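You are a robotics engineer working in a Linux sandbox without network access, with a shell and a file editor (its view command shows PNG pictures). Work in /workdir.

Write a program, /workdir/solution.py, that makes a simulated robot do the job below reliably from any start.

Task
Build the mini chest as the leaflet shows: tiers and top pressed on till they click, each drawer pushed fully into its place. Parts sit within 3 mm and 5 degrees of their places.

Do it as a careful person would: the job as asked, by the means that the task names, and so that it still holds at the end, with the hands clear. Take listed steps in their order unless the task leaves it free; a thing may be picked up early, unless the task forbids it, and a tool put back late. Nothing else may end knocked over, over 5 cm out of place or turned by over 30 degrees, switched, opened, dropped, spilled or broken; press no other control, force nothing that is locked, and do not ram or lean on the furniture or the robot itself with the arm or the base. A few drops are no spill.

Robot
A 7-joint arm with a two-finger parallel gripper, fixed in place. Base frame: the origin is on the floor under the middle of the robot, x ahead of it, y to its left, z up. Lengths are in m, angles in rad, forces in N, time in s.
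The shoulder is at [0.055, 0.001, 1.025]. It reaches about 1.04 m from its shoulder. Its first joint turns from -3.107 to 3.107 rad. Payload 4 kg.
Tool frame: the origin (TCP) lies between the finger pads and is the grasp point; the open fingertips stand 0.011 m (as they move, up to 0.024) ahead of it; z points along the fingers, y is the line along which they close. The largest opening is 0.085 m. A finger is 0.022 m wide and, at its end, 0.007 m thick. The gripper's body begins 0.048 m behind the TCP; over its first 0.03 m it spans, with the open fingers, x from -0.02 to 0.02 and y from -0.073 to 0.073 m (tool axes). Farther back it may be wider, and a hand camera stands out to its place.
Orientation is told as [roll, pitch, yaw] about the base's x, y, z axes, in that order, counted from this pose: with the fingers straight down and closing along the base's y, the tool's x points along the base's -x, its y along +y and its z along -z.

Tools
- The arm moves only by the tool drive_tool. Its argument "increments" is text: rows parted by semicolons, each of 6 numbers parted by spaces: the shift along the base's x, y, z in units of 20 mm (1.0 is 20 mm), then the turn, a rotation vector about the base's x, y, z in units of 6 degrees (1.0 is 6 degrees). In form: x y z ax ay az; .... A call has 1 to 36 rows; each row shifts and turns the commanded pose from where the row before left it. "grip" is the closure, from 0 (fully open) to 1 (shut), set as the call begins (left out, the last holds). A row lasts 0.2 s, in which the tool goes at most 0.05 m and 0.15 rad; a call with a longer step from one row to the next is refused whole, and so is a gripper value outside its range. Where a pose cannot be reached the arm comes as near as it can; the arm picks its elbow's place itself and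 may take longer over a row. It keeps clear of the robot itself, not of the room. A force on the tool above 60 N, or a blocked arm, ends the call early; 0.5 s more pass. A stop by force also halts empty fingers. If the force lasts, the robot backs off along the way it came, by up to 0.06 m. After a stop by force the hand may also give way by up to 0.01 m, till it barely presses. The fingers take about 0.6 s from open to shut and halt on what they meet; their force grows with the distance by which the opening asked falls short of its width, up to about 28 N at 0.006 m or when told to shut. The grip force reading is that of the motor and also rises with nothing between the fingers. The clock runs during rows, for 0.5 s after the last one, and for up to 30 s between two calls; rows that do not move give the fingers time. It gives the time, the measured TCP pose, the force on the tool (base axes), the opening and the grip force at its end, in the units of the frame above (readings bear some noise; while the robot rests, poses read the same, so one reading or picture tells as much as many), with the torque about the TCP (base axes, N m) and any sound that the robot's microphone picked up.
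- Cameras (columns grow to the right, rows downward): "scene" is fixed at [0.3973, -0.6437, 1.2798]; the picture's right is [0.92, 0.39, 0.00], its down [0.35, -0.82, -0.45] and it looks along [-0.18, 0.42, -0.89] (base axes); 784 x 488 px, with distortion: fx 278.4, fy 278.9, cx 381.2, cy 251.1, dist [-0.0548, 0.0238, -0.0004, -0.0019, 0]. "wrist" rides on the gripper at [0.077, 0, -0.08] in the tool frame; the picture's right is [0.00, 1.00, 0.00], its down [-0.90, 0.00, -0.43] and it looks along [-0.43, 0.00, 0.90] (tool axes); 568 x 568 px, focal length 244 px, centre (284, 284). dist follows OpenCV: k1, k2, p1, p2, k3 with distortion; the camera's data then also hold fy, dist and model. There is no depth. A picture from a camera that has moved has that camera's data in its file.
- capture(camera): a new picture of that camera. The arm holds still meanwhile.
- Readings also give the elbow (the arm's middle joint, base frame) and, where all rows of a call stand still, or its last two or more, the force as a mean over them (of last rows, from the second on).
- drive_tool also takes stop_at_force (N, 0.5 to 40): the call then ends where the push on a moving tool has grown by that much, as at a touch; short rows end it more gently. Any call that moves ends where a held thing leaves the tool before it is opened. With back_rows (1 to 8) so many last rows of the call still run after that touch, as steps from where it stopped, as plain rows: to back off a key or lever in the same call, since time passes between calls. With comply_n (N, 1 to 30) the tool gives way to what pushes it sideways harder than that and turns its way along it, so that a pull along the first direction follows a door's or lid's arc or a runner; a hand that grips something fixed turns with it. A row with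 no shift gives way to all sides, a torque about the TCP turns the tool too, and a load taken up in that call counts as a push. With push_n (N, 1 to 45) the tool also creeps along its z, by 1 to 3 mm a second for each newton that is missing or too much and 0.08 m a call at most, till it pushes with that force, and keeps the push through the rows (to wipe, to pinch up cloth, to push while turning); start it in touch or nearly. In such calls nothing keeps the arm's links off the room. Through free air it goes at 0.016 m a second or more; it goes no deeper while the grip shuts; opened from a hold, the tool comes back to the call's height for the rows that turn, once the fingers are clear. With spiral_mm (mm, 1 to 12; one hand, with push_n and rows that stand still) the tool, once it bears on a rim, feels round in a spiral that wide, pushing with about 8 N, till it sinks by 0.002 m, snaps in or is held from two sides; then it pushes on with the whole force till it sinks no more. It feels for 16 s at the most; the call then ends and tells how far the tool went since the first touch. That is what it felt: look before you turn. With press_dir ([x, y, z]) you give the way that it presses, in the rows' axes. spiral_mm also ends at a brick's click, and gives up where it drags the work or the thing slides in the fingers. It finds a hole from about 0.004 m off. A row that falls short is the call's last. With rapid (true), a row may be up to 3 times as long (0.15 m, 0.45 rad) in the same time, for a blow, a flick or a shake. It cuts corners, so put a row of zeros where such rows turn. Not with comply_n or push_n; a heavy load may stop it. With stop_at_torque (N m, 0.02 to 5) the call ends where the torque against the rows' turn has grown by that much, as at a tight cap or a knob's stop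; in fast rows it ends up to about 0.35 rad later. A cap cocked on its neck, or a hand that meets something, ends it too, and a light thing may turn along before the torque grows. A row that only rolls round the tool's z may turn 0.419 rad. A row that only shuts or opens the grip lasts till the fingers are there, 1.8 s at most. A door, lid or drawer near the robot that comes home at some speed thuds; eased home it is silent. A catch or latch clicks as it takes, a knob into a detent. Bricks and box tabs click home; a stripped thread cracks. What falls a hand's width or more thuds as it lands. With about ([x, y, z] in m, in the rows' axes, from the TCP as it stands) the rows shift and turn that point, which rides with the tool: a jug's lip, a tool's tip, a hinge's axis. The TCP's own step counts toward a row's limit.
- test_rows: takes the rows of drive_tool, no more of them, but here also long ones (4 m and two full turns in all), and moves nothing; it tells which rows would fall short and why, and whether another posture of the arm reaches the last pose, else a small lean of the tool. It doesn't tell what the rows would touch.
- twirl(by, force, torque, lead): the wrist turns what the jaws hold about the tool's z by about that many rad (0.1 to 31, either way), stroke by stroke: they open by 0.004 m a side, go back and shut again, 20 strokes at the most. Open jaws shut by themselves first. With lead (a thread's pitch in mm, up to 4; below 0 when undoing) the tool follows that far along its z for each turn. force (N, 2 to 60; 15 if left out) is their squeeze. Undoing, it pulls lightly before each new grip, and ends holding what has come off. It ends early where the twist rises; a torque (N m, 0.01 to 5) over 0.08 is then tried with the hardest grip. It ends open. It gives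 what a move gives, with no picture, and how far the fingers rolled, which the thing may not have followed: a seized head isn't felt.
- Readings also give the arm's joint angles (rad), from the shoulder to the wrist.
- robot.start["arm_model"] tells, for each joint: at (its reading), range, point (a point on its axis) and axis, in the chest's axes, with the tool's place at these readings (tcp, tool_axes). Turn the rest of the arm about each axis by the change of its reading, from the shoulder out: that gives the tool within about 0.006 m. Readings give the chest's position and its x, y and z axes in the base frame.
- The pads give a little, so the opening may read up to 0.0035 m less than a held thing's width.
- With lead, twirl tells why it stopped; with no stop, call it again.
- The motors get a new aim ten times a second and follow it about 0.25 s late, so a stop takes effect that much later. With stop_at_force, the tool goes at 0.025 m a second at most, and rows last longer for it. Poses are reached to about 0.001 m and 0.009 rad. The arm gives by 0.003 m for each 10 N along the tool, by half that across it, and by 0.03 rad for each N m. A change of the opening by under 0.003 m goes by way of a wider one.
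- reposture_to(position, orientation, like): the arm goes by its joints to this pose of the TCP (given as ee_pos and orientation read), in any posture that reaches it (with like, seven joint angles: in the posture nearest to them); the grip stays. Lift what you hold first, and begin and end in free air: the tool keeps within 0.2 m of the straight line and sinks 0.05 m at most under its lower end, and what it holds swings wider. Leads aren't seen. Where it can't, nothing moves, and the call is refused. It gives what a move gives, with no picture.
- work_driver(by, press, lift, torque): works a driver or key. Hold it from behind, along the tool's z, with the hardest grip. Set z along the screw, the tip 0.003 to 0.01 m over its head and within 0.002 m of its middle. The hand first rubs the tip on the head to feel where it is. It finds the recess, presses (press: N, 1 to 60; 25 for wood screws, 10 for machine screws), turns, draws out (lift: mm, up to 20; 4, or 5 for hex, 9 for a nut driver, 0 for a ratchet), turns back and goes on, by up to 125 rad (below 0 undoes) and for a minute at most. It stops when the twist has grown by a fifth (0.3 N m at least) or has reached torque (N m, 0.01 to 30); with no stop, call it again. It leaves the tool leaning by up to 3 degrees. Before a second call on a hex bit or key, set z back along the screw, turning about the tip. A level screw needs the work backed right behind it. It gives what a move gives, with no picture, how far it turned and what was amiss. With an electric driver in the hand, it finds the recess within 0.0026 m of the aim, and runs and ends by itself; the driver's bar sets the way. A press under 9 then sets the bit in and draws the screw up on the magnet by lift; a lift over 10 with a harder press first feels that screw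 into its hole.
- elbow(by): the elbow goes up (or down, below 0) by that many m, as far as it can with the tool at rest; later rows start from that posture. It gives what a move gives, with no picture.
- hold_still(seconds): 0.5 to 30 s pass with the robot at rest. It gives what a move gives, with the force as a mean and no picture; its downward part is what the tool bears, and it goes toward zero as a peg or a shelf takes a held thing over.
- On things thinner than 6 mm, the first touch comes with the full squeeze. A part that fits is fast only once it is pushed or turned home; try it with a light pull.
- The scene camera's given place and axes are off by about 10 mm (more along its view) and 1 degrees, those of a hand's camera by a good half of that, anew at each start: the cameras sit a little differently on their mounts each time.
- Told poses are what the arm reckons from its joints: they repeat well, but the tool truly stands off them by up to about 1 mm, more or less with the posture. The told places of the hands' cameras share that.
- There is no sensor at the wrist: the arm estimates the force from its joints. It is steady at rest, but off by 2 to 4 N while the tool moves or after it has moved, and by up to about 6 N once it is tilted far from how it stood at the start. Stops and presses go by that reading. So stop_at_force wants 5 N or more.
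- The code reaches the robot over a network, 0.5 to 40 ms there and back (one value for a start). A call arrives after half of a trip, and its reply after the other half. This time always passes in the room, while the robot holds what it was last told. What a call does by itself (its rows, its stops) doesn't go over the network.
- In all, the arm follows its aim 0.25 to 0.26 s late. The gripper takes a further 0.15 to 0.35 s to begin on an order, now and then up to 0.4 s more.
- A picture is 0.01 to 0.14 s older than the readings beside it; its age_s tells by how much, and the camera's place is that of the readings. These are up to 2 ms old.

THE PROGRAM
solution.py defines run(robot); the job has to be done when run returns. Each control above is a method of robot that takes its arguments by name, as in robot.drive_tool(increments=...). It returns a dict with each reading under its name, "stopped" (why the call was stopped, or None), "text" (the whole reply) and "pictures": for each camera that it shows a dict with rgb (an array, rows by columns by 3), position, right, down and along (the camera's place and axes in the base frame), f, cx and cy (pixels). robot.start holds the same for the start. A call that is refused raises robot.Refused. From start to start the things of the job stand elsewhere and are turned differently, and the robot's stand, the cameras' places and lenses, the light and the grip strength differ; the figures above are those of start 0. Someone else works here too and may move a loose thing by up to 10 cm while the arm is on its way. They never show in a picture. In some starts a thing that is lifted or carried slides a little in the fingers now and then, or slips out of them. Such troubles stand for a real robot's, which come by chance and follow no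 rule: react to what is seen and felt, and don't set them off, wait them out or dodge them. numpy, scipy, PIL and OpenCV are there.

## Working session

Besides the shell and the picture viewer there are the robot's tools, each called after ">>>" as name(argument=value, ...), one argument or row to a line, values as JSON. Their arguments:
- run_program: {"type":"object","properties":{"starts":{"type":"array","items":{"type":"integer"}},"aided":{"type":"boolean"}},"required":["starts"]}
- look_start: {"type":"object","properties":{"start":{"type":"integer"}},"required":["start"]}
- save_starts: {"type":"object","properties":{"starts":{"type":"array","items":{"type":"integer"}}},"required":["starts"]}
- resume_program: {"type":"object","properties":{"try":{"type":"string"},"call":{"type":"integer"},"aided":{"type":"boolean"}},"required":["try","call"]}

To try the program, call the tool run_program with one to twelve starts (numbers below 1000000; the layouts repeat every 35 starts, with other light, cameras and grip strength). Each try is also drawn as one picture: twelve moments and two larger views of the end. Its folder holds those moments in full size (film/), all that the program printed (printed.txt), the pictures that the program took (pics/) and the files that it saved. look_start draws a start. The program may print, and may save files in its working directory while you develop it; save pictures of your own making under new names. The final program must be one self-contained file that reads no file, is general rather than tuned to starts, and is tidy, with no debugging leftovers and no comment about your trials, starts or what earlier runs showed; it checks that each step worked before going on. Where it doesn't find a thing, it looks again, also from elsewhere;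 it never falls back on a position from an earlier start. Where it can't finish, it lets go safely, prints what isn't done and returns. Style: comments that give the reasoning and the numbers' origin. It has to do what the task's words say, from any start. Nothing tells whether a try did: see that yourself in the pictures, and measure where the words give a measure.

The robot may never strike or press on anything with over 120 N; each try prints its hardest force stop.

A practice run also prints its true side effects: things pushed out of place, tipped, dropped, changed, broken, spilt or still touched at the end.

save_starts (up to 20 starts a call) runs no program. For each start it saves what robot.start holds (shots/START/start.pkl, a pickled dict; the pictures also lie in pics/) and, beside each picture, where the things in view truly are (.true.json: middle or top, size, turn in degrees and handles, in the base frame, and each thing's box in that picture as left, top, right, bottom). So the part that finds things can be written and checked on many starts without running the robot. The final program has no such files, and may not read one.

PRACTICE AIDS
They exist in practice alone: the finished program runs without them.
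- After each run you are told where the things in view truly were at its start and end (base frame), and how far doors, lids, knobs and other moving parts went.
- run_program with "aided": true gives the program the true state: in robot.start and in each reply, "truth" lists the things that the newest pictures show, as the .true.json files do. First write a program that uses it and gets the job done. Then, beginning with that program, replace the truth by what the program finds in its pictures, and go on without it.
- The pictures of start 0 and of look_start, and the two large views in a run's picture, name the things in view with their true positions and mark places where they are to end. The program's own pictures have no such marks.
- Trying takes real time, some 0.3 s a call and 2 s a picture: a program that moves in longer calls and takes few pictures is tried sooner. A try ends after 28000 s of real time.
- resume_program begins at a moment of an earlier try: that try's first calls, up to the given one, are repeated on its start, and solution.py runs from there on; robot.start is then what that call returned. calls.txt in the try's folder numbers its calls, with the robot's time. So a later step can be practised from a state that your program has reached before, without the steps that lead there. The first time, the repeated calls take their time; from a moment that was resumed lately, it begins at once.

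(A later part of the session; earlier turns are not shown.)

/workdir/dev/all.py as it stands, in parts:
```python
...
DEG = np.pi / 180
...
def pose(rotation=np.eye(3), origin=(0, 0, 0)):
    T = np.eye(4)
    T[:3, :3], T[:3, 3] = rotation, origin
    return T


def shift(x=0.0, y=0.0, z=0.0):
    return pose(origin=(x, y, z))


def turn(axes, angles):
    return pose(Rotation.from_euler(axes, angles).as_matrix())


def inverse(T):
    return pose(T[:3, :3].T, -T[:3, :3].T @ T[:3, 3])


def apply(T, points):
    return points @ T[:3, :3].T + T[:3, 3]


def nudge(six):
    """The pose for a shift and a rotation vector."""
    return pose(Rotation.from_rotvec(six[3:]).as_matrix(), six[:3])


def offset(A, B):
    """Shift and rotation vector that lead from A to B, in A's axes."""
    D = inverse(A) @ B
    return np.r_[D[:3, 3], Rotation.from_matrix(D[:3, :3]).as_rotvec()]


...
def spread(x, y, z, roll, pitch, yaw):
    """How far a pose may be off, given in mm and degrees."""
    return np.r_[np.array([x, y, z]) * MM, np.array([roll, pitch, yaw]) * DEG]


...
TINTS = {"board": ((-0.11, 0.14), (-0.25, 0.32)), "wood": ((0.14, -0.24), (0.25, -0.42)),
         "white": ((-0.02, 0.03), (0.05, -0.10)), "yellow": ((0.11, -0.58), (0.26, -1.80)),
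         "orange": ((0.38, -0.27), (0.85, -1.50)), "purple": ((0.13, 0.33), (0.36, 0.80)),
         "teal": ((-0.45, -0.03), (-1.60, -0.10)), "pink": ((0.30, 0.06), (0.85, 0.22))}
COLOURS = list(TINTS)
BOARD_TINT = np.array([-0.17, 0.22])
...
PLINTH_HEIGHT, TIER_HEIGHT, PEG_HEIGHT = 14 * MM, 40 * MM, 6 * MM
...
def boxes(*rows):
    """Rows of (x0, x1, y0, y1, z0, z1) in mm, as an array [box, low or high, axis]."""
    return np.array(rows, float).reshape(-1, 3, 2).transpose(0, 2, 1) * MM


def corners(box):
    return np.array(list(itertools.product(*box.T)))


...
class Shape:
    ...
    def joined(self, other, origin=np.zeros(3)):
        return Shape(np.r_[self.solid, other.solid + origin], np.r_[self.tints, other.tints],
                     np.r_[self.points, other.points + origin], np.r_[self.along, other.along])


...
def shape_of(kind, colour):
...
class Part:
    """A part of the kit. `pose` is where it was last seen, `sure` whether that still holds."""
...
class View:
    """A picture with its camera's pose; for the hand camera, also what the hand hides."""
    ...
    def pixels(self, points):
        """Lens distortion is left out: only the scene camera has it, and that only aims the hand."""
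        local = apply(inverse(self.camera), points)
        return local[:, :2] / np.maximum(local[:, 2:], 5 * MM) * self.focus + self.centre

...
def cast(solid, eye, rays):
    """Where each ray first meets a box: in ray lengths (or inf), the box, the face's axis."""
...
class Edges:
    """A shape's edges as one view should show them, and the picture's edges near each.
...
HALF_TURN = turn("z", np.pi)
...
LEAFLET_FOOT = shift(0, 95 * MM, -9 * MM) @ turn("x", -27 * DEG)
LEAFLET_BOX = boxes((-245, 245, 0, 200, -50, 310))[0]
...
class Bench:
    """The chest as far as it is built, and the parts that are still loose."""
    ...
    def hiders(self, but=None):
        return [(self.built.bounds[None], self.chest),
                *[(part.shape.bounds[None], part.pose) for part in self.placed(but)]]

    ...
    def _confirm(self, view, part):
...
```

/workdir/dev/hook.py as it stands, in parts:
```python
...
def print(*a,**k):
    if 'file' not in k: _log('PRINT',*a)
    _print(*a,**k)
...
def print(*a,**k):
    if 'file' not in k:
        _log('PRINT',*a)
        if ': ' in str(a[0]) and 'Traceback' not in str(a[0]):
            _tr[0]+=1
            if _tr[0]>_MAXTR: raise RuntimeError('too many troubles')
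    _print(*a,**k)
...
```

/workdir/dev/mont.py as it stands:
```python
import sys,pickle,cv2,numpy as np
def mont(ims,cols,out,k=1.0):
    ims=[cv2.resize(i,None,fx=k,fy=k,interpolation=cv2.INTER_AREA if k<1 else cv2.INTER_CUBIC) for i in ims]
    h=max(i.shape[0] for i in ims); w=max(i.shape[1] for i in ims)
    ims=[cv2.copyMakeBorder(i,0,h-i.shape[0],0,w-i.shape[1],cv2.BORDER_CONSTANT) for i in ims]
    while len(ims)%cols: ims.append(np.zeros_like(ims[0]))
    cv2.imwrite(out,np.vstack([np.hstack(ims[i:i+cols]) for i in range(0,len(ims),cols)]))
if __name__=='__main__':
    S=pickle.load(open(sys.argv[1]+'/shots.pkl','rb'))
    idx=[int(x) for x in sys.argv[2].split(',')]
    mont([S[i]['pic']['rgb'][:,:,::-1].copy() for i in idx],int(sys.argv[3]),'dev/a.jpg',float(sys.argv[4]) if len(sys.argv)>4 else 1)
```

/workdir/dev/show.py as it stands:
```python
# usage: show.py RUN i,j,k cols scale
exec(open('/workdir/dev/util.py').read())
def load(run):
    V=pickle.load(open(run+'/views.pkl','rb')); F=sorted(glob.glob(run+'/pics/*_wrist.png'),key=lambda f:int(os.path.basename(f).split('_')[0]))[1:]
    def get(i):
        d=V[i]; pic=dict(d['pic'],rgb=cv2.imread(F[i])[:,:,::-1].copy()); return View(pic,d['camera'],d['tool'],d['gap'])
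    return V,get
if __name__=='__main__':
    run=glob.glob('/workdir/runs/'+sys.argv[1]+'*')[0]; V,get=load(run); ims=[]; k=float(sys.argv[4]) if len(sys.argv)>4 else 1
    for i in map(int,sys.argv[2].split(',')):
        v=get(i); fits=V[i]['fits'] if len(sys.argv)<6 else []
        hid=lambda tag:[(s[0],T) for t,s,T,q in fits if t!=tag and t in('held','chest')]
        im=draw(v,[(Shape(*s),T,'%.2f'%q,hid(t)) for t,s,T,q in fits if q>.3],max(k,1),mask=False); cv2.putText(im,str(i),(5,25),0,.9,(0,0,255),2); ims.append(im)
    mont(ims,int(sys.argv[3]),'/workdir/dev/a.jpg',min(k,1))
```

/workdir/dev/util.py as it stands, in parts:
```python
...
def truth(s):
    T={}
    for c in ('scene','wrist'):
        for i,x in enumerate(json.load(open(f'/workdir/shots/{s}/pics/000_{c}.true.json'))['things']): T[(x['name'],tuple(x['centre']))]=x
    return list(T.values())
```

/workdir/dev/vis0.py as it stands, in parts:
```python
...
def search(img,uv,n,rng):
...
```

View /workdir/dev/a.jpg

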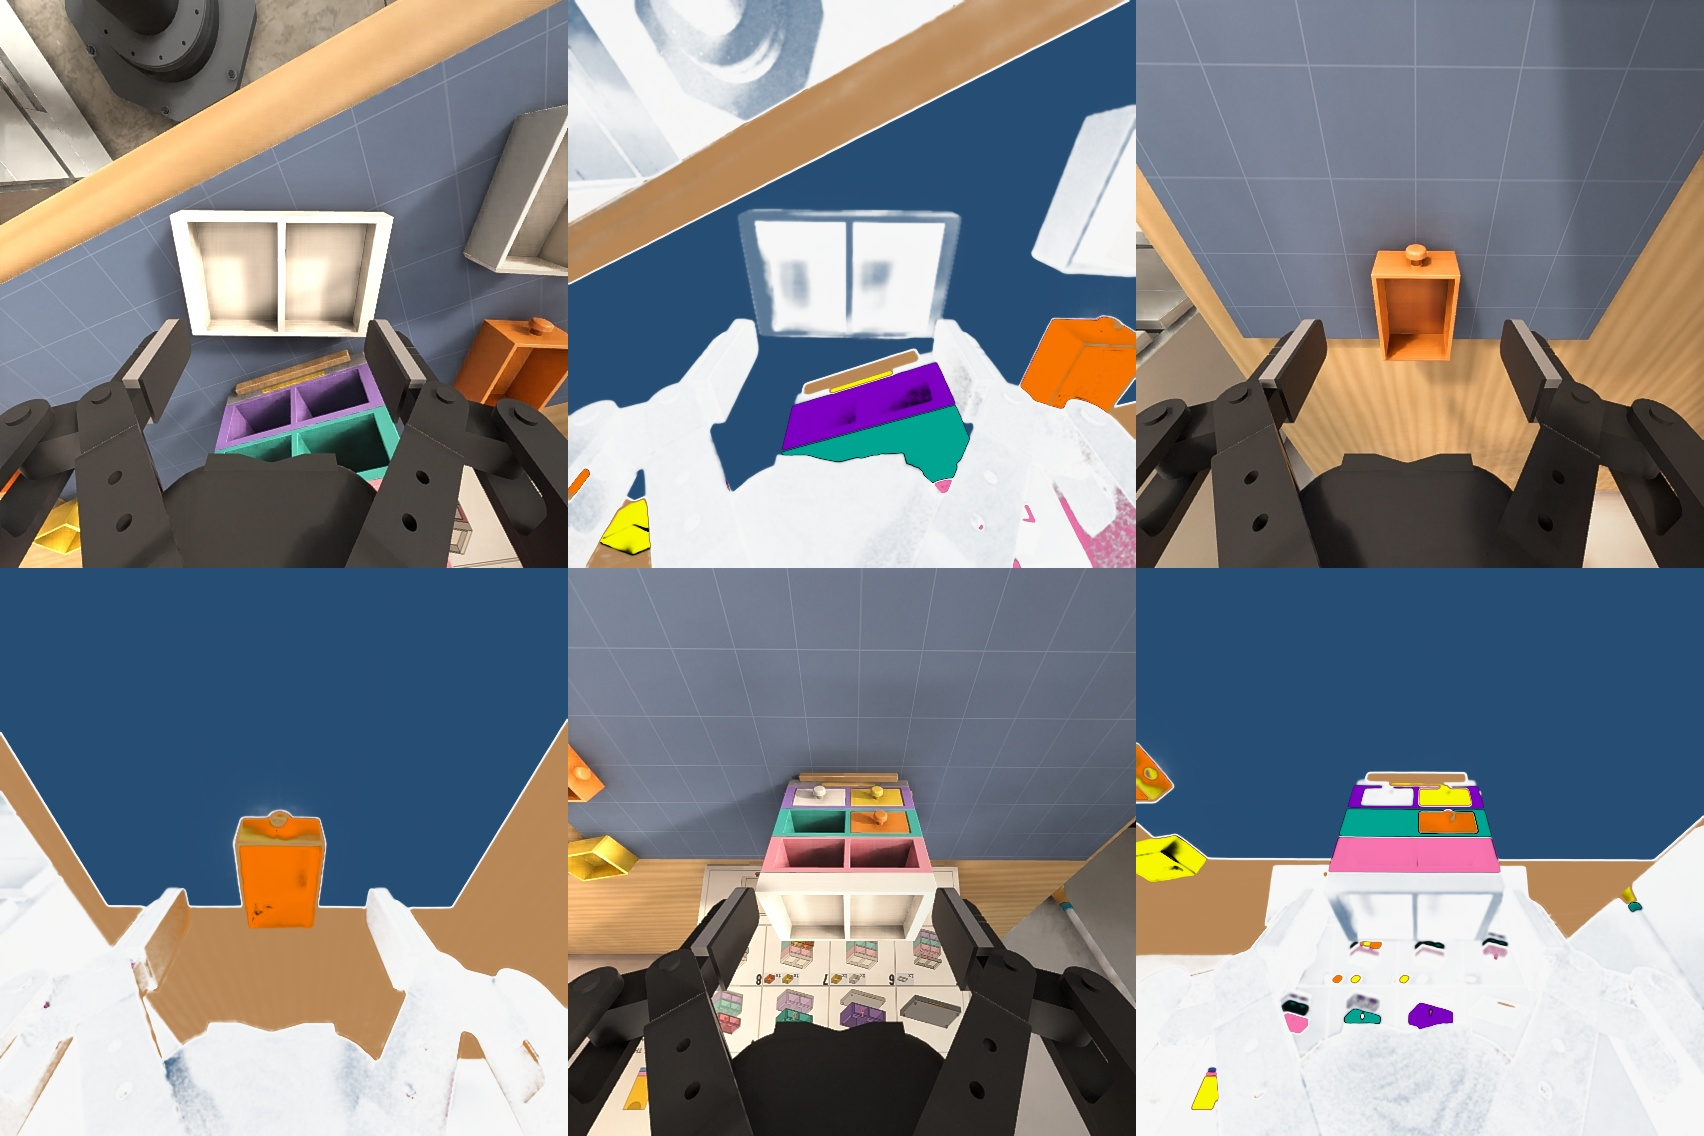

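```bash
cd /workdir; python3 -c "
import json
for x in json.load(open('shots/13/pics/000_scene.true.json'))['things'][:12]: print(x)"; ls runs/ | head -40 | tr '\n' ' '; ls runs/*/views.pkl; nproc; free -g | head -2; du -sh runs
```

```text
{'name': 'little yellow drawer', 'centre': [0.316, -0.736, 0.744], 'size': [0.054, 0.096, 0.03], 'yaw': -32.0, 'tilt': 0, 'foot_top_z': [0.729, 0.76], 'box': [538, 259, 566, 278]}
{'name': 'little white drawer', 'centre': [0.576, -0.169, 0.744], 'size': [0.054, 0.096, 0.03], 'yaw': -162.0, 'tilt': 0, 'foot_top_z': [0.729, 0.759], 'box': [428, 321, 451, 353]}
{'name': 'little orange drawer', 'centre': [0.656, -0.287, 0.744], 'size': [0.054, 0.096, 0.03], 'yaw': -161.0, 'tilt': 0, 'foot_top_z': [0.729, 0.759], 'box': [415, 294, 435, 319]}
{'name': 'little yellow drawer', 'centre': [0.673, -0.1, 0.744], 'size': [0.054, 0.096, 0.03], 'yaw': -38.0, 'tilt': 0, 'foot_top_z': [0.729, 0.759], 'box': [372, 328, 412, 359]}
{'name': 'little white drawer', 'centre': [0.118, -0.57, 0.741], 'size': [0.054, 0.096, 0.03], 'yaw': 114.0, 'tilt': 7, 'foot_top_z': [0.72, 0.763], 'box': [603, 294, 644, 315]}
{'name': 'little orange drawer', 'centre': [0.255, -0.594, 0.744], 'size': [0.054, 0.096, 0.03], 'yaw': 135.0, 'tilt': 0, 'foot_top_z': [0.729, 0.759], 'box': [556, 279, 590, 300]}
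{'name': 'purple drawer tier', 'centre': [0.32, -0.406, 0.752], 'size': [0.136, 0.09, 0.046], 'yaw': 7.0, 'tilt': 0, 'foot_top_z': [0.729, 0.775], 'box': [522, 295, 581, 334]}
{'name': 'teal drawer tier', 'centre': [0.822, -0.207, 0.752], 'size': [0.136, 0.09, 0.046], 'yaw': 135.0, 'tilt': 0, 'foot_top_z': [0.729, 0.775], 'box': [344, 285, 385, 326]}
{'name': 'pink drawer tier', 'centre': [0.416, -0.539, 0.752], 'size': [0.136, 0.09, 0.046], 'yaw': -135.0, 'tilt': 0, 'foot_top_z': [0.729, 0.775], 'box': [494, 270, 547, 301]}
{'name': 'trinket top', 'centre': [0.449, -0.283, 0.738], 'size': [0.136, 0.09, 0.018], 'yaw': -159.0, 'tilt': 0, 'foot_top_z': [0.729, 0.747], 'box': [468, 314, 527, 343]}
{'name': 'white chest top drawer', 'centre': [-0.315, -0.316, 0.743], 'handles': [[-0.245, -0.245, 0.838]], 'moves': 'slides', 'axis': [0.71, 0.71, 0.0], 'now': 0.0, 'shut_open': [0.0, 0.3], 'box': [701, 306, 787, 396]}
002_start1 004_start1 005_start1 006_start1 007_start1 008_start1 009_start1 010_start1 011_start1 012_start1 012_start2 013_start1 013_start2 013_start3 013_start4 014_start1 014_start2 014_start3 014_start4 014_start5 014_start6 015_start4 016_start4 017_start4 018_start4 019_start4 020_start4 021_start4 022_start5 023_start6 024_start10 024_start11 024_start12 024_start13 024_start14 024_start15 024_start16 024_start2 024_start5 024_start7 runs/011_start1/views.pkl
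runs/012_start1/views.pkl
runs/012_start2/views.pkl
runs/013_start1/views.pkl
runs/013_start2/views.pkl
runs/013_start3/views.pkl
runs/013_start4/views.pkl
runs/014_start1/views.pkl
runs/014_start2/views.pkl
runs/014_start3/views.pkl
runs/014_start4/views.pkl
runs/014_start5/views.pkl
runs/014_start6/views.pkl
runs/024_start10/views.pkl
runs/024_start11/views.pkl
runs/024_start12/views.pkl
runs/024_start13/views.pkl
runs/024_start14/views.pkl
runs/024_start15/views.pkl
runs/024_start16/views.pkl
runs/024_start2/views.pkl
runs/024_start5/views.pkl
runs/024_start7/views.pkl
runs/024_start8/views.pkl
runs/024_start9/views.pkl
2
               total        used        free      shared  buff/cache   available
Mem:               3           0           3           0           0           3
849M	runs
```

```bash
cd /workdir; cat > dev/mkset.py <<'E'
# builds dev/set.pkl: views with the true poses of the loose parts
exec(open('/workdir/dev/show.py').read().split("if __name__")[0])
import re
NAMES={'trinket top':('top','white')}
for c in ('yellow','white','orange'): NAMES[f'little {c} drawer']=('drawer',c)
for c in ('purple','teal','pink'): NAMES[f'{c} drawer tier']=('tier',c)
S=[]
for run in sys.argv[1:]:
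    s=int(run.split('start')[1]); run='/workdir/runs/'+os.path.basename(run)
    if not os.path.exists(f'/workdir/shots/{s}'): print('no truth',s); continue
    V=pickle.load(open(run+'/views.pkl','rb')); log=open(run+'/log.txt').read()
    F=sorted(glob.glob(run+'/pics/*_wrist.png'),key=lambda f:int(os.path.basename(f).split('_')[0]))[1:]
    m=re.search(r'CAL \((\S+) (\S+) (\S+) \| \S+ \S+ (\S+)\)',log)
    if not m: continue
    jig=shift(*[float(x)/1e3 for x in m.groups()[:3]])@turn('z',float(m.group(4))*DEG)
    stage={};k=0;first=None
    for line in log.split('\n'):
        if 'STEP teal' in line: k=1
        if 'STEP pink' in line: k=2
        if 'STEP top' in line: k=3
        if 'STEP look at' in line: k=4
        if ' CAL ' in line: first=len(stage)
        mm=re.search(r' view (\d+)',line)
        if mm: stage[int(mm.group(1))]=k
    mount=inverse(V[first]['tool'])@V[first]['camera'] if first<len(V) else None
    if mount is None: continue
    parts=[]
    for x in truth(s):
        if x['name'] not in NAMES: continue
        kind,c=NAMES[x['name']]; R=turn('z',x['yaw']*DEG); sh=shape_of(kind,c)
        if any(p[0]==kind and p[1]==c and np.linalg.norm(p[2][:2,3]-x['centre'][:2])<.02 for p in parts): continue
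        T=shift(*x['centre'])@R@shift(*-sh.bounds.mean(0)); 
        if not x['tilt']: T[2,3]=x['foot_top_z'][0]
        near=[(i,q,P) for i,d in enumerate(V) for t,_,P,q in d['fits'] if t==f'{c} {kind}' and q>.42 and np.linalg.norm((P-T)[:2,3])<.008]
        last=max([i for i,_,_ in near],default=-1)
        if x['tilt'] and near: T=max(near,key=lambda e:e[1])[2]
        parts.append((kind,c,T,last,x['tilt']))
    for i,d in enumerate(V):
        if any(t=='held' for t,*_ in d['fits']) or d['gap']<.08: continue
        P=[(k,c,T,tilt) for k,c,T,last,tilt in parts if last>=i]
        if P: S.append(dict(run=os.path.basename(run),i=i,file=F[i],pic=d['pic'],tool=d['tool'],gap=d['gap'],camera=d['tool']@mount,jig=jig,stage=stage[i],parts=P,complete=len(P)==10-stage[i]))
pickle.dump(S,open('/workdir/dev/set.pkl','wb')); print(len(S),'views')
E
python3 dev/mkset.py runs/014_start* runs/024_start*
cat > dev/ev.py <<'E'
# evaluates the measuring of loose parts on dev/set.pkl
exec(open('/workdir/dev/util.py').read())
import multiprocessing as mp
cv2.setNumThreads(1)
S=pickle.load(open('/workdir/dev/set.pkl','rb'))
def scene(d):
    v=View(dict(d['pic'],rgb=cv2.imread(d['file'])[:,:,::-1].copy()),d['camera'],d['tool'],d['gap'])
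    b=Bench(d['jig'])
    for k,c in (('tier','purple'),('tier','teal'),('tier','pink'),('top','white'))[:d['stage']]:
        b.built=b.built.joined(shape_of(k,c),np.array([0,0,b.height])); b.height+=TIER_HEIGHT
    b.loose=[]
    for k,c,T,tilt in d['parts']:
        p=Part(k,c); p.pose=T; p.sure=True; p.tilt=tilt; b.loose.append(p)
    return v,b
def one(n):
    d=S[n]; v,b=scene(d); out=[]; rng=np.random.default_rng(n)
    for j,p in enumerate(b.loose):
        T=p.pose; ray=T[:3,3]-v.camera[:3,3]; dist=np.linalg.norm(ray)
        if -ray[2]<.6*dist or Edges(v,p.shape,T,b.hiders(p),3).visible<.45: continue
        p.pose=T@nudge(rng.normal(size=6)*spread(2,2,1,.5,.5,2)); p.sharpness=0; p.seen_in=None
        if hasattr(p,'votes'): p.votes=0
        last=[]; f=b._note
        def note(view,part,found): last.append(found); f(view,part,found)
        b._note=note; b._confirm(v,p); b._note=f
        e=offset(T,p.pose); flip=np.linalg.norm(e[3:])>2
        if flip: e=offset(T,p.pose@HALF_TURN)
        out.append(dict(n=n,j=j,run=d['run'],i=d['i'],name=str(p),tilt=p.tilt,dist=dist,sure=p.sure,q=last[0].quality if last else 0,vis=last[0].visible if last else 0,flip=flip and p.kind!='top',e=e,pose=p.pose))
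        p.pose=T; p.sure=True
    return out
if __name__=='__main__':
    t=time.time()
    with mp.Pool(2) as P: R=sum(P.map(one,range(len(S)),8),[])
    pickle.dump(R,open('/workdir/dev/ev.pkl','wb'))
    bad=lambda r:r['sure'] and (np.linalg.norm(r['e'][:2])>.005 or abs(r['e'][2])>.005)
    print('n',len(R),'lost',sum(not r['sure'] for r in R),'flip',sum(r['flip'] for r in R),'off',sum(map(bad,R)),'q pct',np.round(np.percentile([r['q'] for r in R],[2,5,10,25,50]),2),'%.0fs'%(time.time()-t))
    if len(sys.argv)>1:
      for r in R:
        if not r['sure'] or r['flip'] or bad(r): print(r['n'],r['j'],r['run'],r['i'],r['name'],'tilt',r['tilt'],'d %.2f q %.2f vis %.2f'%(r['dist'],r['q'],r['vis']),'LOST'*(not r['sure']),'FLIP'*int(r['flip']),np.round(r['e'][:3]*1e3) if bad(r) else '')
E
OMP_NUM_THREADS=1 OPENBLAS_NUM_THREADS=1 python3 dev/ev.py v
```

```text
571 views
n 1197 lost 15 flip 27 off 43 q pct [0.43 0.5  0.57 0.66 0.75] 91s
0 3 014_start1 0 yellow drawer tilt 0 d 0.65 q 0.58 vis 1.00   [-7. -1. -9.]
0 8 014_start1 0 pink tier tilt 0 d 0.45 q 0.70 vis 1.00  FLIP 
27 3 014_start2 0 yellow drawer tilt 18 d 0.64 q 0.61 vis 1.00   [  5. -14.  -9.]
27 5 014_start2 0 orange drawer tilt 0 d 0.44 q 0.00 vis 0.00 LOST  
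32 5 014_start2 5 orange drawer tilt 0 d 0.37 q 0.46 vis 0.79   [-3. -1. -6.]
33 5 014_start2 6 orange drawer tilt 0 d 0.35 q 0.43 vis 1.00   [-6. -1. -6.]
35 1 014_start2 8 orange drawer tilt 0 d 0.34 q 0.49 vis 1.00   [ -4.  -3. -15.]
40 4 014_start2 17 orange drawer tilt 0 d 0.39 q 0.60 vis 1.00   [-5.  5. -7.]
67 5 014_start3 5 orange drawer tilt 0 d 0.34 q 0.58 vis 1.00   [ -2.   4. -14.]
69 6 014_start3 7 purple tier tilt 0 d 0.31 q 0.72 vis 1.00  FLIP 
74 2 014_start3 15 orange drawer tilt 0 d 0.18 q 0.00 vis 0.00 LOST  
102 5 014_start4 6 orange drawer tilt 0 d 0.45 q 0.64 vis 0.69   [ -6.   4. -10.]
106 4 014_start4 10 white drawer tilt 0 d 0.20 q 0.60 vis 0.44   [-1. -6.  8.]
166 2 014_start6 0 orange drawer tilt 0 d 0.44 q 0.00 vis 0.00 LOST  
166 3 014_start6 0 yellow drawer tilt 0 d 0.43 q 0.61 vis 1.00   [ -3.  -9. -17.]
166 6 014_start6 0 purple tier tilt 0 d 0.56 q 0.76 vis 1.00  FLIP 
171 5 014_start6 5 orange drawer tilt 0 d 0.41 q 0.53 vis 1.00   [ -5.   4. -11.]
172 8 014_start6 6 pink tier tilt 0 d 0.34 q 0.58 vis 1.00   [-12.   2. -27.]
173 3 014_start6 7 yellow drawer tilt 0 d 0.35 q 0.00 vis 0.00 LOST  
174 2 014_start6 8 orange drawer tilt 0 d 0.34 q 0.44 vis 1.00   [ -2.  -2. -20.]
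175 2 014_start6 9 orange drawer tilt 0 d 0.32 q 0.52 vis 0.95   [-4. -5. -9.]
232 5 024_start11 5 orange drawer tilt 0 d 0.33 q 0.59 vis 1.00   [ -1.  -2. -11.]
247 3 024_start11 25 white drawer tilt 0 d 0.41 q 0.77 vis 1.00  FLIP 
275 2 024_start13 0 orange drawer tilt 0 d 0.42 q 0.57 vis 1.00   [ -2.   8. -19.]
275 5 024_start13 0 orange drawer tilt 0 d 0.62 q 0.47 vis 0.60  FLIP 
275 6 024_start13 0 purple tier tilt 0 d 0.50 q 0.63 vis 1.00  FLIP 
276 1 024_start13 1 white drawer tilt 0 d 0.31 q 0.65 vis 0.69  FLIP 
279 8 024_start13 4 pink tier tilt 0 d 0.30 q 0.00 vis 0.00 LOST  
280 8 024_start13 5 pink tier tilt 0 d 0.30 q 0.57 vis 1.00   [  1.   3. -39.]
280 9 024_start13 5 white top tilt 0 d 0.40 q 0.00 vis 0.00 LOST  
281 9 024_start13 6 white top tilt 0 d 0.30 q 0.00 vis 0.00 LOST  
282 0 024_start13 7 yellow drawer tilt 0 d 0.36 q 0.00 vis 0.00 LOST  
282 5 024_start13 7 orange drawer tilt 0 d 0.33 q 0.55 vis 1.00   [  2.   4. -11.]
283 5 024_start13 8 orange drawer tilt 0 d 0.40 q 0.46 vis 1.00   [  2.  13. -17.]
283 8 024_start13 8 pink tier tilt 0 d 0.34 q 0.00 vis 0.00 LOST  
283 9 024_start13 8 white top tilt 0 d 0.37 q 0.00 vis 0.00 LOST  
284 1 024_start13 9 white drawer tilt 0 d 0.35 q 0.57 vis 1.00   [ -1.  -3. -16.]
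284 2 024_start13 9 orange drawer tilt 0 d 0.34 q 0.47 vis 1.00   [ -1.   5. -15.]
284 6 024_start13 9 purple tier tilt 0 d 0.45 q 0.70 vis 0.74  FLIP 
284 9 024_start13 9 white top tilt 0 d 0.36 q 0.46 vis 1.00   [  8.  -4. -32.]
285 3 024_start13 10 yellow drawer tilt 0 d 0.34 q 0.49 vis 1.00   [ -2.  -3. -14.]
287 3 024_start13 13 yellow drawer tilt 0 d 0.26 q 0.78 vis 0.44  FLIP 
288 3 024_start13 15 yellow drawer tilt 0 d 0.23 q 0.00 vis 0.00 LOST  
291 6 024_start13 20 white top tilt 0 d 0.18 q 0.47 vis 0.98   [ -1.  11. -15.]
294 2 024_start13 23 orange drawer tilt 0 d 0.30 q 0.67 vis 1.00   [ -1.   3. -12.]
294 3 024_start13 23 yellow drawer tilt 0 d 0.36 q 0.58 vis 1.00   [ -3.   4. -10.]
295 0 024_start13 24 yellow drawer tilt 0 d 0.30 q 0.52 vis 1.00   [ -1.  -3. -13.]
295 4 024_start13 24 white drawer tilt 7 d 0.38 q 0.71 vis 1.00  FLIP 
295 5 024_start13 24 orange drawer tilt 0 d 0.33 q 0.55 vis 1.00   [ 3.  1. -9.]
311 0 024_start13 53 white drawer tilt 7 d 0.19 q 0.66 vis 1.00  FLIP 
311 1 024_start13 53 orange drawer tilt 0 d 0.17 q 0.47 vis 0.72   [-2. -2. -6.]
313 0 024_start13 59 orange drawer tilt 0 d 0.20 q 0.43 vis 1.00  FLIP 
314 0 024_start13 60 orange drawer tilt 0 d 0.20 q 0.51 vis 1.00   [  1.  -8. -14.]
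315 0 024_start13 61 orange drawer tilt 0 d 0.30 q 0.72 vis 1.00   [ -2.  -0. -27.]
316 0 024_start13 62 orange drawer tilt 0 d 0.18 q 0.52 vis 1.00  FLIP 
317 0 024_start13 63 orange drawer tilt 0 d 0.20 q 0.51 vis 1.00   [  1.  -8. -14.]
324 8 024_start14 6 pink tier tilt 0 d 0.34 q 0.71 vis 1.00  FLIP 
362 5 024_start15 5 orange drawer tilt 6 d 0.38 q 0.50 vis 1.00  FLIP 
365 7 024_start15 8 pink tier tilt 0 d 0.33 q 0.72 vis 0.69  FLIP 
370 5 024_start15 13 orange drawer tilt 6 d 0.35 q 0.57 vis 0.69  FLIP 
371 5 024_start15 14 orange drawer tilt 6 d 0.38 q 0.57 vis 1.00  FLIP 
372 7 024_start15 15 pink tier tilt 0 d 0.35 q 0.70 vis 1.00  FLIP 
395 1 024_start16 0 white drawer tilt 0 d 0.53 q 0.54 vis 1.00  FLIP 
395 4 024_start16 0 white drawer tilt 0 d 0.48 q 0.59 vis 1.00  FLIP 
397 1 024_start16 2 white drawer tilt 0 d 0.26 q 0.49 vis 0.57  FLIP 
401 6 024_start16 6 purple tier tilt 0 d 0.36 q 0.57 vis 1.00  FLIP 
402 6 024_start16 7 purple tier tilt 0 d 0.47 q 0.57 vis 0.86  FLIP 
403 2 024_start16 8 orange drawer tilt 0 d 0.34 q 0.55 vis 1.00   [ -1.  -4. -15.]
406 2 024_start16 12 orange drawer tilt 0 d 0.25 q 0.00 vis 0.00 LOST  
413 2 024_start16 22 orange drawer tilt 0 d 0.33 q 0.59 vis 1.00   [  3.  -2. -13.]
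422 2 024_start16 31 orange drawer tilt 0 d 0.32 q 0.60 vis 1.00   [  3.  -2. -13.]
430 4 024_start16 39 white drawer tilt 0 d 0.37 q 0.00 vis 0.00 LOST  
432 4 024_start16 41 white drawer tilt 0 d 0.37 q 0.55 vis 1.00  FLIP 
438 3 024_start2 0 yellow drawer tilt 18 d 0.64 q 0.61 vis 1.00   [  4. -14.  -9.]
438 5 024_start2 0 orange drawer tilt 0 d 0.43 q 0.00 vis 0.00 LOST  
443 5 024_start2 5 orange drawer tilt 0 d 0.37 q 0.48 vis 0.76   [-3. -6. -5.]
444 5 024_start2 6 orange drawer tilt 0 d 0.35 q 0.00 vis 0.00 LOST  
446 2 024_start2 8 orange drawer tilt 0 d 0.34 q 0.51 vis 1.00   [ -3.  -3. -16.]
451 5 024_start2 17 orange drawer tilt 0 d 0.39 q 0.63 vis 1.00   [-4.  5. -7.]
458 5 024_start2 24 orange drawer tilt 0 d 0.36 q 0.44 vis 1.00   [ -1.  -6. -13.]
467 5 024_start2 33 orange drawer tilt 0 d 0.36 q 0.43 vis 1.00   [ -1.  -6. -14.]
522 5 024_start7 9 orange drawer tilt 15 d 0.29 q 0.55 vis 1.00   [ 2. -8. -5.]
530 3 024_start7 23 orange drawer tilt 15 d 0.41 q 0.62 vis 1.00   [ 3. -9. -9.]
548 8 024_start8 6 pink tier tilt 7 d 0.43 q 0.77 vis 1.00  FLIP 
557 1 024_start8 20 white drawer tilt 0 d 0.18 q 0.72 vis 0.47  FLIP 
```

```bash
cd /workdir; cat > dev/pix.py <<'E'
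exec(open('/workdir/dev/ev.py').read().split("def one")[0])
R=pickle.load(open('/workdir/dev/ev.pkl','rb'))
from collections import defaultdict
by=defaultdict(list)
for r in R:
    if r['sure'] and not r['flip'] and np.linalg.norm(r['e'][:3])<.003 and r['dist']<.36: by[r['n']].append(r)
for r in R:
    if not (r['sure'] and not r['flip'] and np.linalg.norm(r['e'][:3])<.003) and r['dist']<.36 and not r['tilt']: by[r['n']].append(dict(r,pose=S[r['n']]['parts'][r['j']][2]))
out=[]; rng=np.random.default_rng(0)
for n,rs in by.items():
    d=S[n]; v,b=scene(d); rgb=cv2.GaussianBlur(v.picture['rgb'].astype(np.float32),(0,0),.9); logs=np.log(rgb+4); tint=logs[...,[0,2]]-logs[...,[1]]
    m=(v.shares[...,0]>.9)&(v.covered==0)
    if m.sum()<2000: continue
    bt=np.median(tint[m],0); bl=np.median(logs[m][:,1])
    yy,xx=np.mgrid[:568,:568]
    def add(name,mask,k):
        idx=np.argwhere(mask)
        if len(idx):
            idx=idx[rng.integers(len(idx),size=k)]; out.append((name,d['run'],np.c_[tint[tuple(idx.T)]-bt+BOARD_TINT,logs[tuple(idx.T)][:,1]-bl,rgb[tuple(idx.T)]]))
    for r in rs:
        p=b.loose[r['j']]; px=v.pixels(apply(r['pose'],corners(p.shape.bounds))); lo,hi=np.clip(px.min(0)-2,0,567).astype(int),np.clip(px.max(0)+2,0,567).astype(int)
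        P=np.c_[xx[lo[1]:hi[1],lo[0]:hi[0]].ravel(),yy[lo[1]:hi[1],lo[0]:hi[0]].ravel()]
        if not len(P): continue
        rays=np.c_[(P-v.centre)/v.focus,np.ones(len(P))]
        dep=lambda s,T:cast(s,(inverse(T)@v.camera)[:3,3],rays@(inverse(T)@v.camera)[:3,:3].T)[0]
        c=dep(p.shape.solid,r['pose'])<np.min([dep(*o) for o in b.hiders(p)],0)
        M=np.zeros((568,568),np.uint8); M[P[c,1],P[c,0]]=1; M=cv2.erode(M,np.ones((5,5)))&(v.covered==0)
        add(p.colour,M,150)
    if d['complete']:
        P=np.c_[xx[::2,::2].ravel(),yy[::2,::2].ravel()]; rays=np.c_[(P-v.centre)/v.focus,np.ones(len(P))]
        dep=lambda s,T:cast(s,(inverse(T)@v.camera)[:3,3],rays@(inverse(T)@v.camera)[:3,:3].T)[0]
        hid=np.min([dep(s+np.array([[-.012]*3,[.012]*3]),T) for s,T in b.hiders()]+[dep(LEAFLET_BOX[None]+np.array([[-.02]*3,[.02]*3]),b.jig@LEAFLET_FOOT)],0)
        for name,bx in (('board',boxes((-365,365,-205,85,-1,0))),('wood',boxes((-440,-400,-200,80,-10,-9),(400,440,-200,80,-10,-9)))):
            c=dep(bx,b.jig)<hid; M=np.zeros((568,568),bool); M[P[c,1],P[c,0]]=1; add(name,M&(v.covered==0),200)
pickle.dump(out,open('/workdir/dev/pix.pkl','wb'))
E
python3 dev/pix.py; cat > dev/pixplot.py <<'E'
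exec(open('/workdir/dev/util.py').read())
D=pickle.load(open('/workdir/dev/pix.pkl','rb'))
pal=dict(zip(COLOURS,[(200,100,40),(40,70,110),(120,120,120),(0,200,200),(0,110,255),(200,0,130),(150,170,0),(180,120,255)]))
ims=[]
for lo,hi,clip in ((-9,-.3,0),(-.3,.3,0),(.3,9,0),(-9,9,1)):
    im=np.full((900,760,3),255,np.uint8); f=lambda t:(np.c_[(t[:,0]+.7)*400,(0.7-t[:,1])*400]).astype(int)
    X=np.concatenate([np.c_[x,np.full(len(x),COLOURS.index(n))] for n,r,x in D]); X=X[np.random.permutation(len(X))]
    X=X[(X[:,2]>lo)&(X[:,2]<=hi)&((X[:,3:6].max(1)>250)==clip)][:60000]
    P=f(X); ok=(P>=0).all(1)&(P<(760,900)).all(1); im[P[ok,1],P[ok,0]]=np.array(list(pal.values()))[X[ok,6].astype(int)]
    for n,l in TINTS.items(): a,b=f(np.array(l)); cv2.line(im,tuple(a),tuple(b),(0,0,0),1)
    for t in np.arange(-1.5,1.3,.25):
        cv2.putText(im,'%.2f'%t,(2,f(np.array([[0,t]]))[0,1]),0,.4,(0,0,0)); cv2.putText(im,'%.2f'%t,(f(np.array([[t,0]]))[0,0]-12,895),0,.4,(0,0,0))
    cv2.putText(im,f'{lo} {hi} clip {clip}',(60,30),0,.8,(0,0,0),2); ims.append(im)
mont(ims,2,'/workdir/dev/a.jpg',1)
E
python3 dev/pixplot.py
```

```text
(no output)
```

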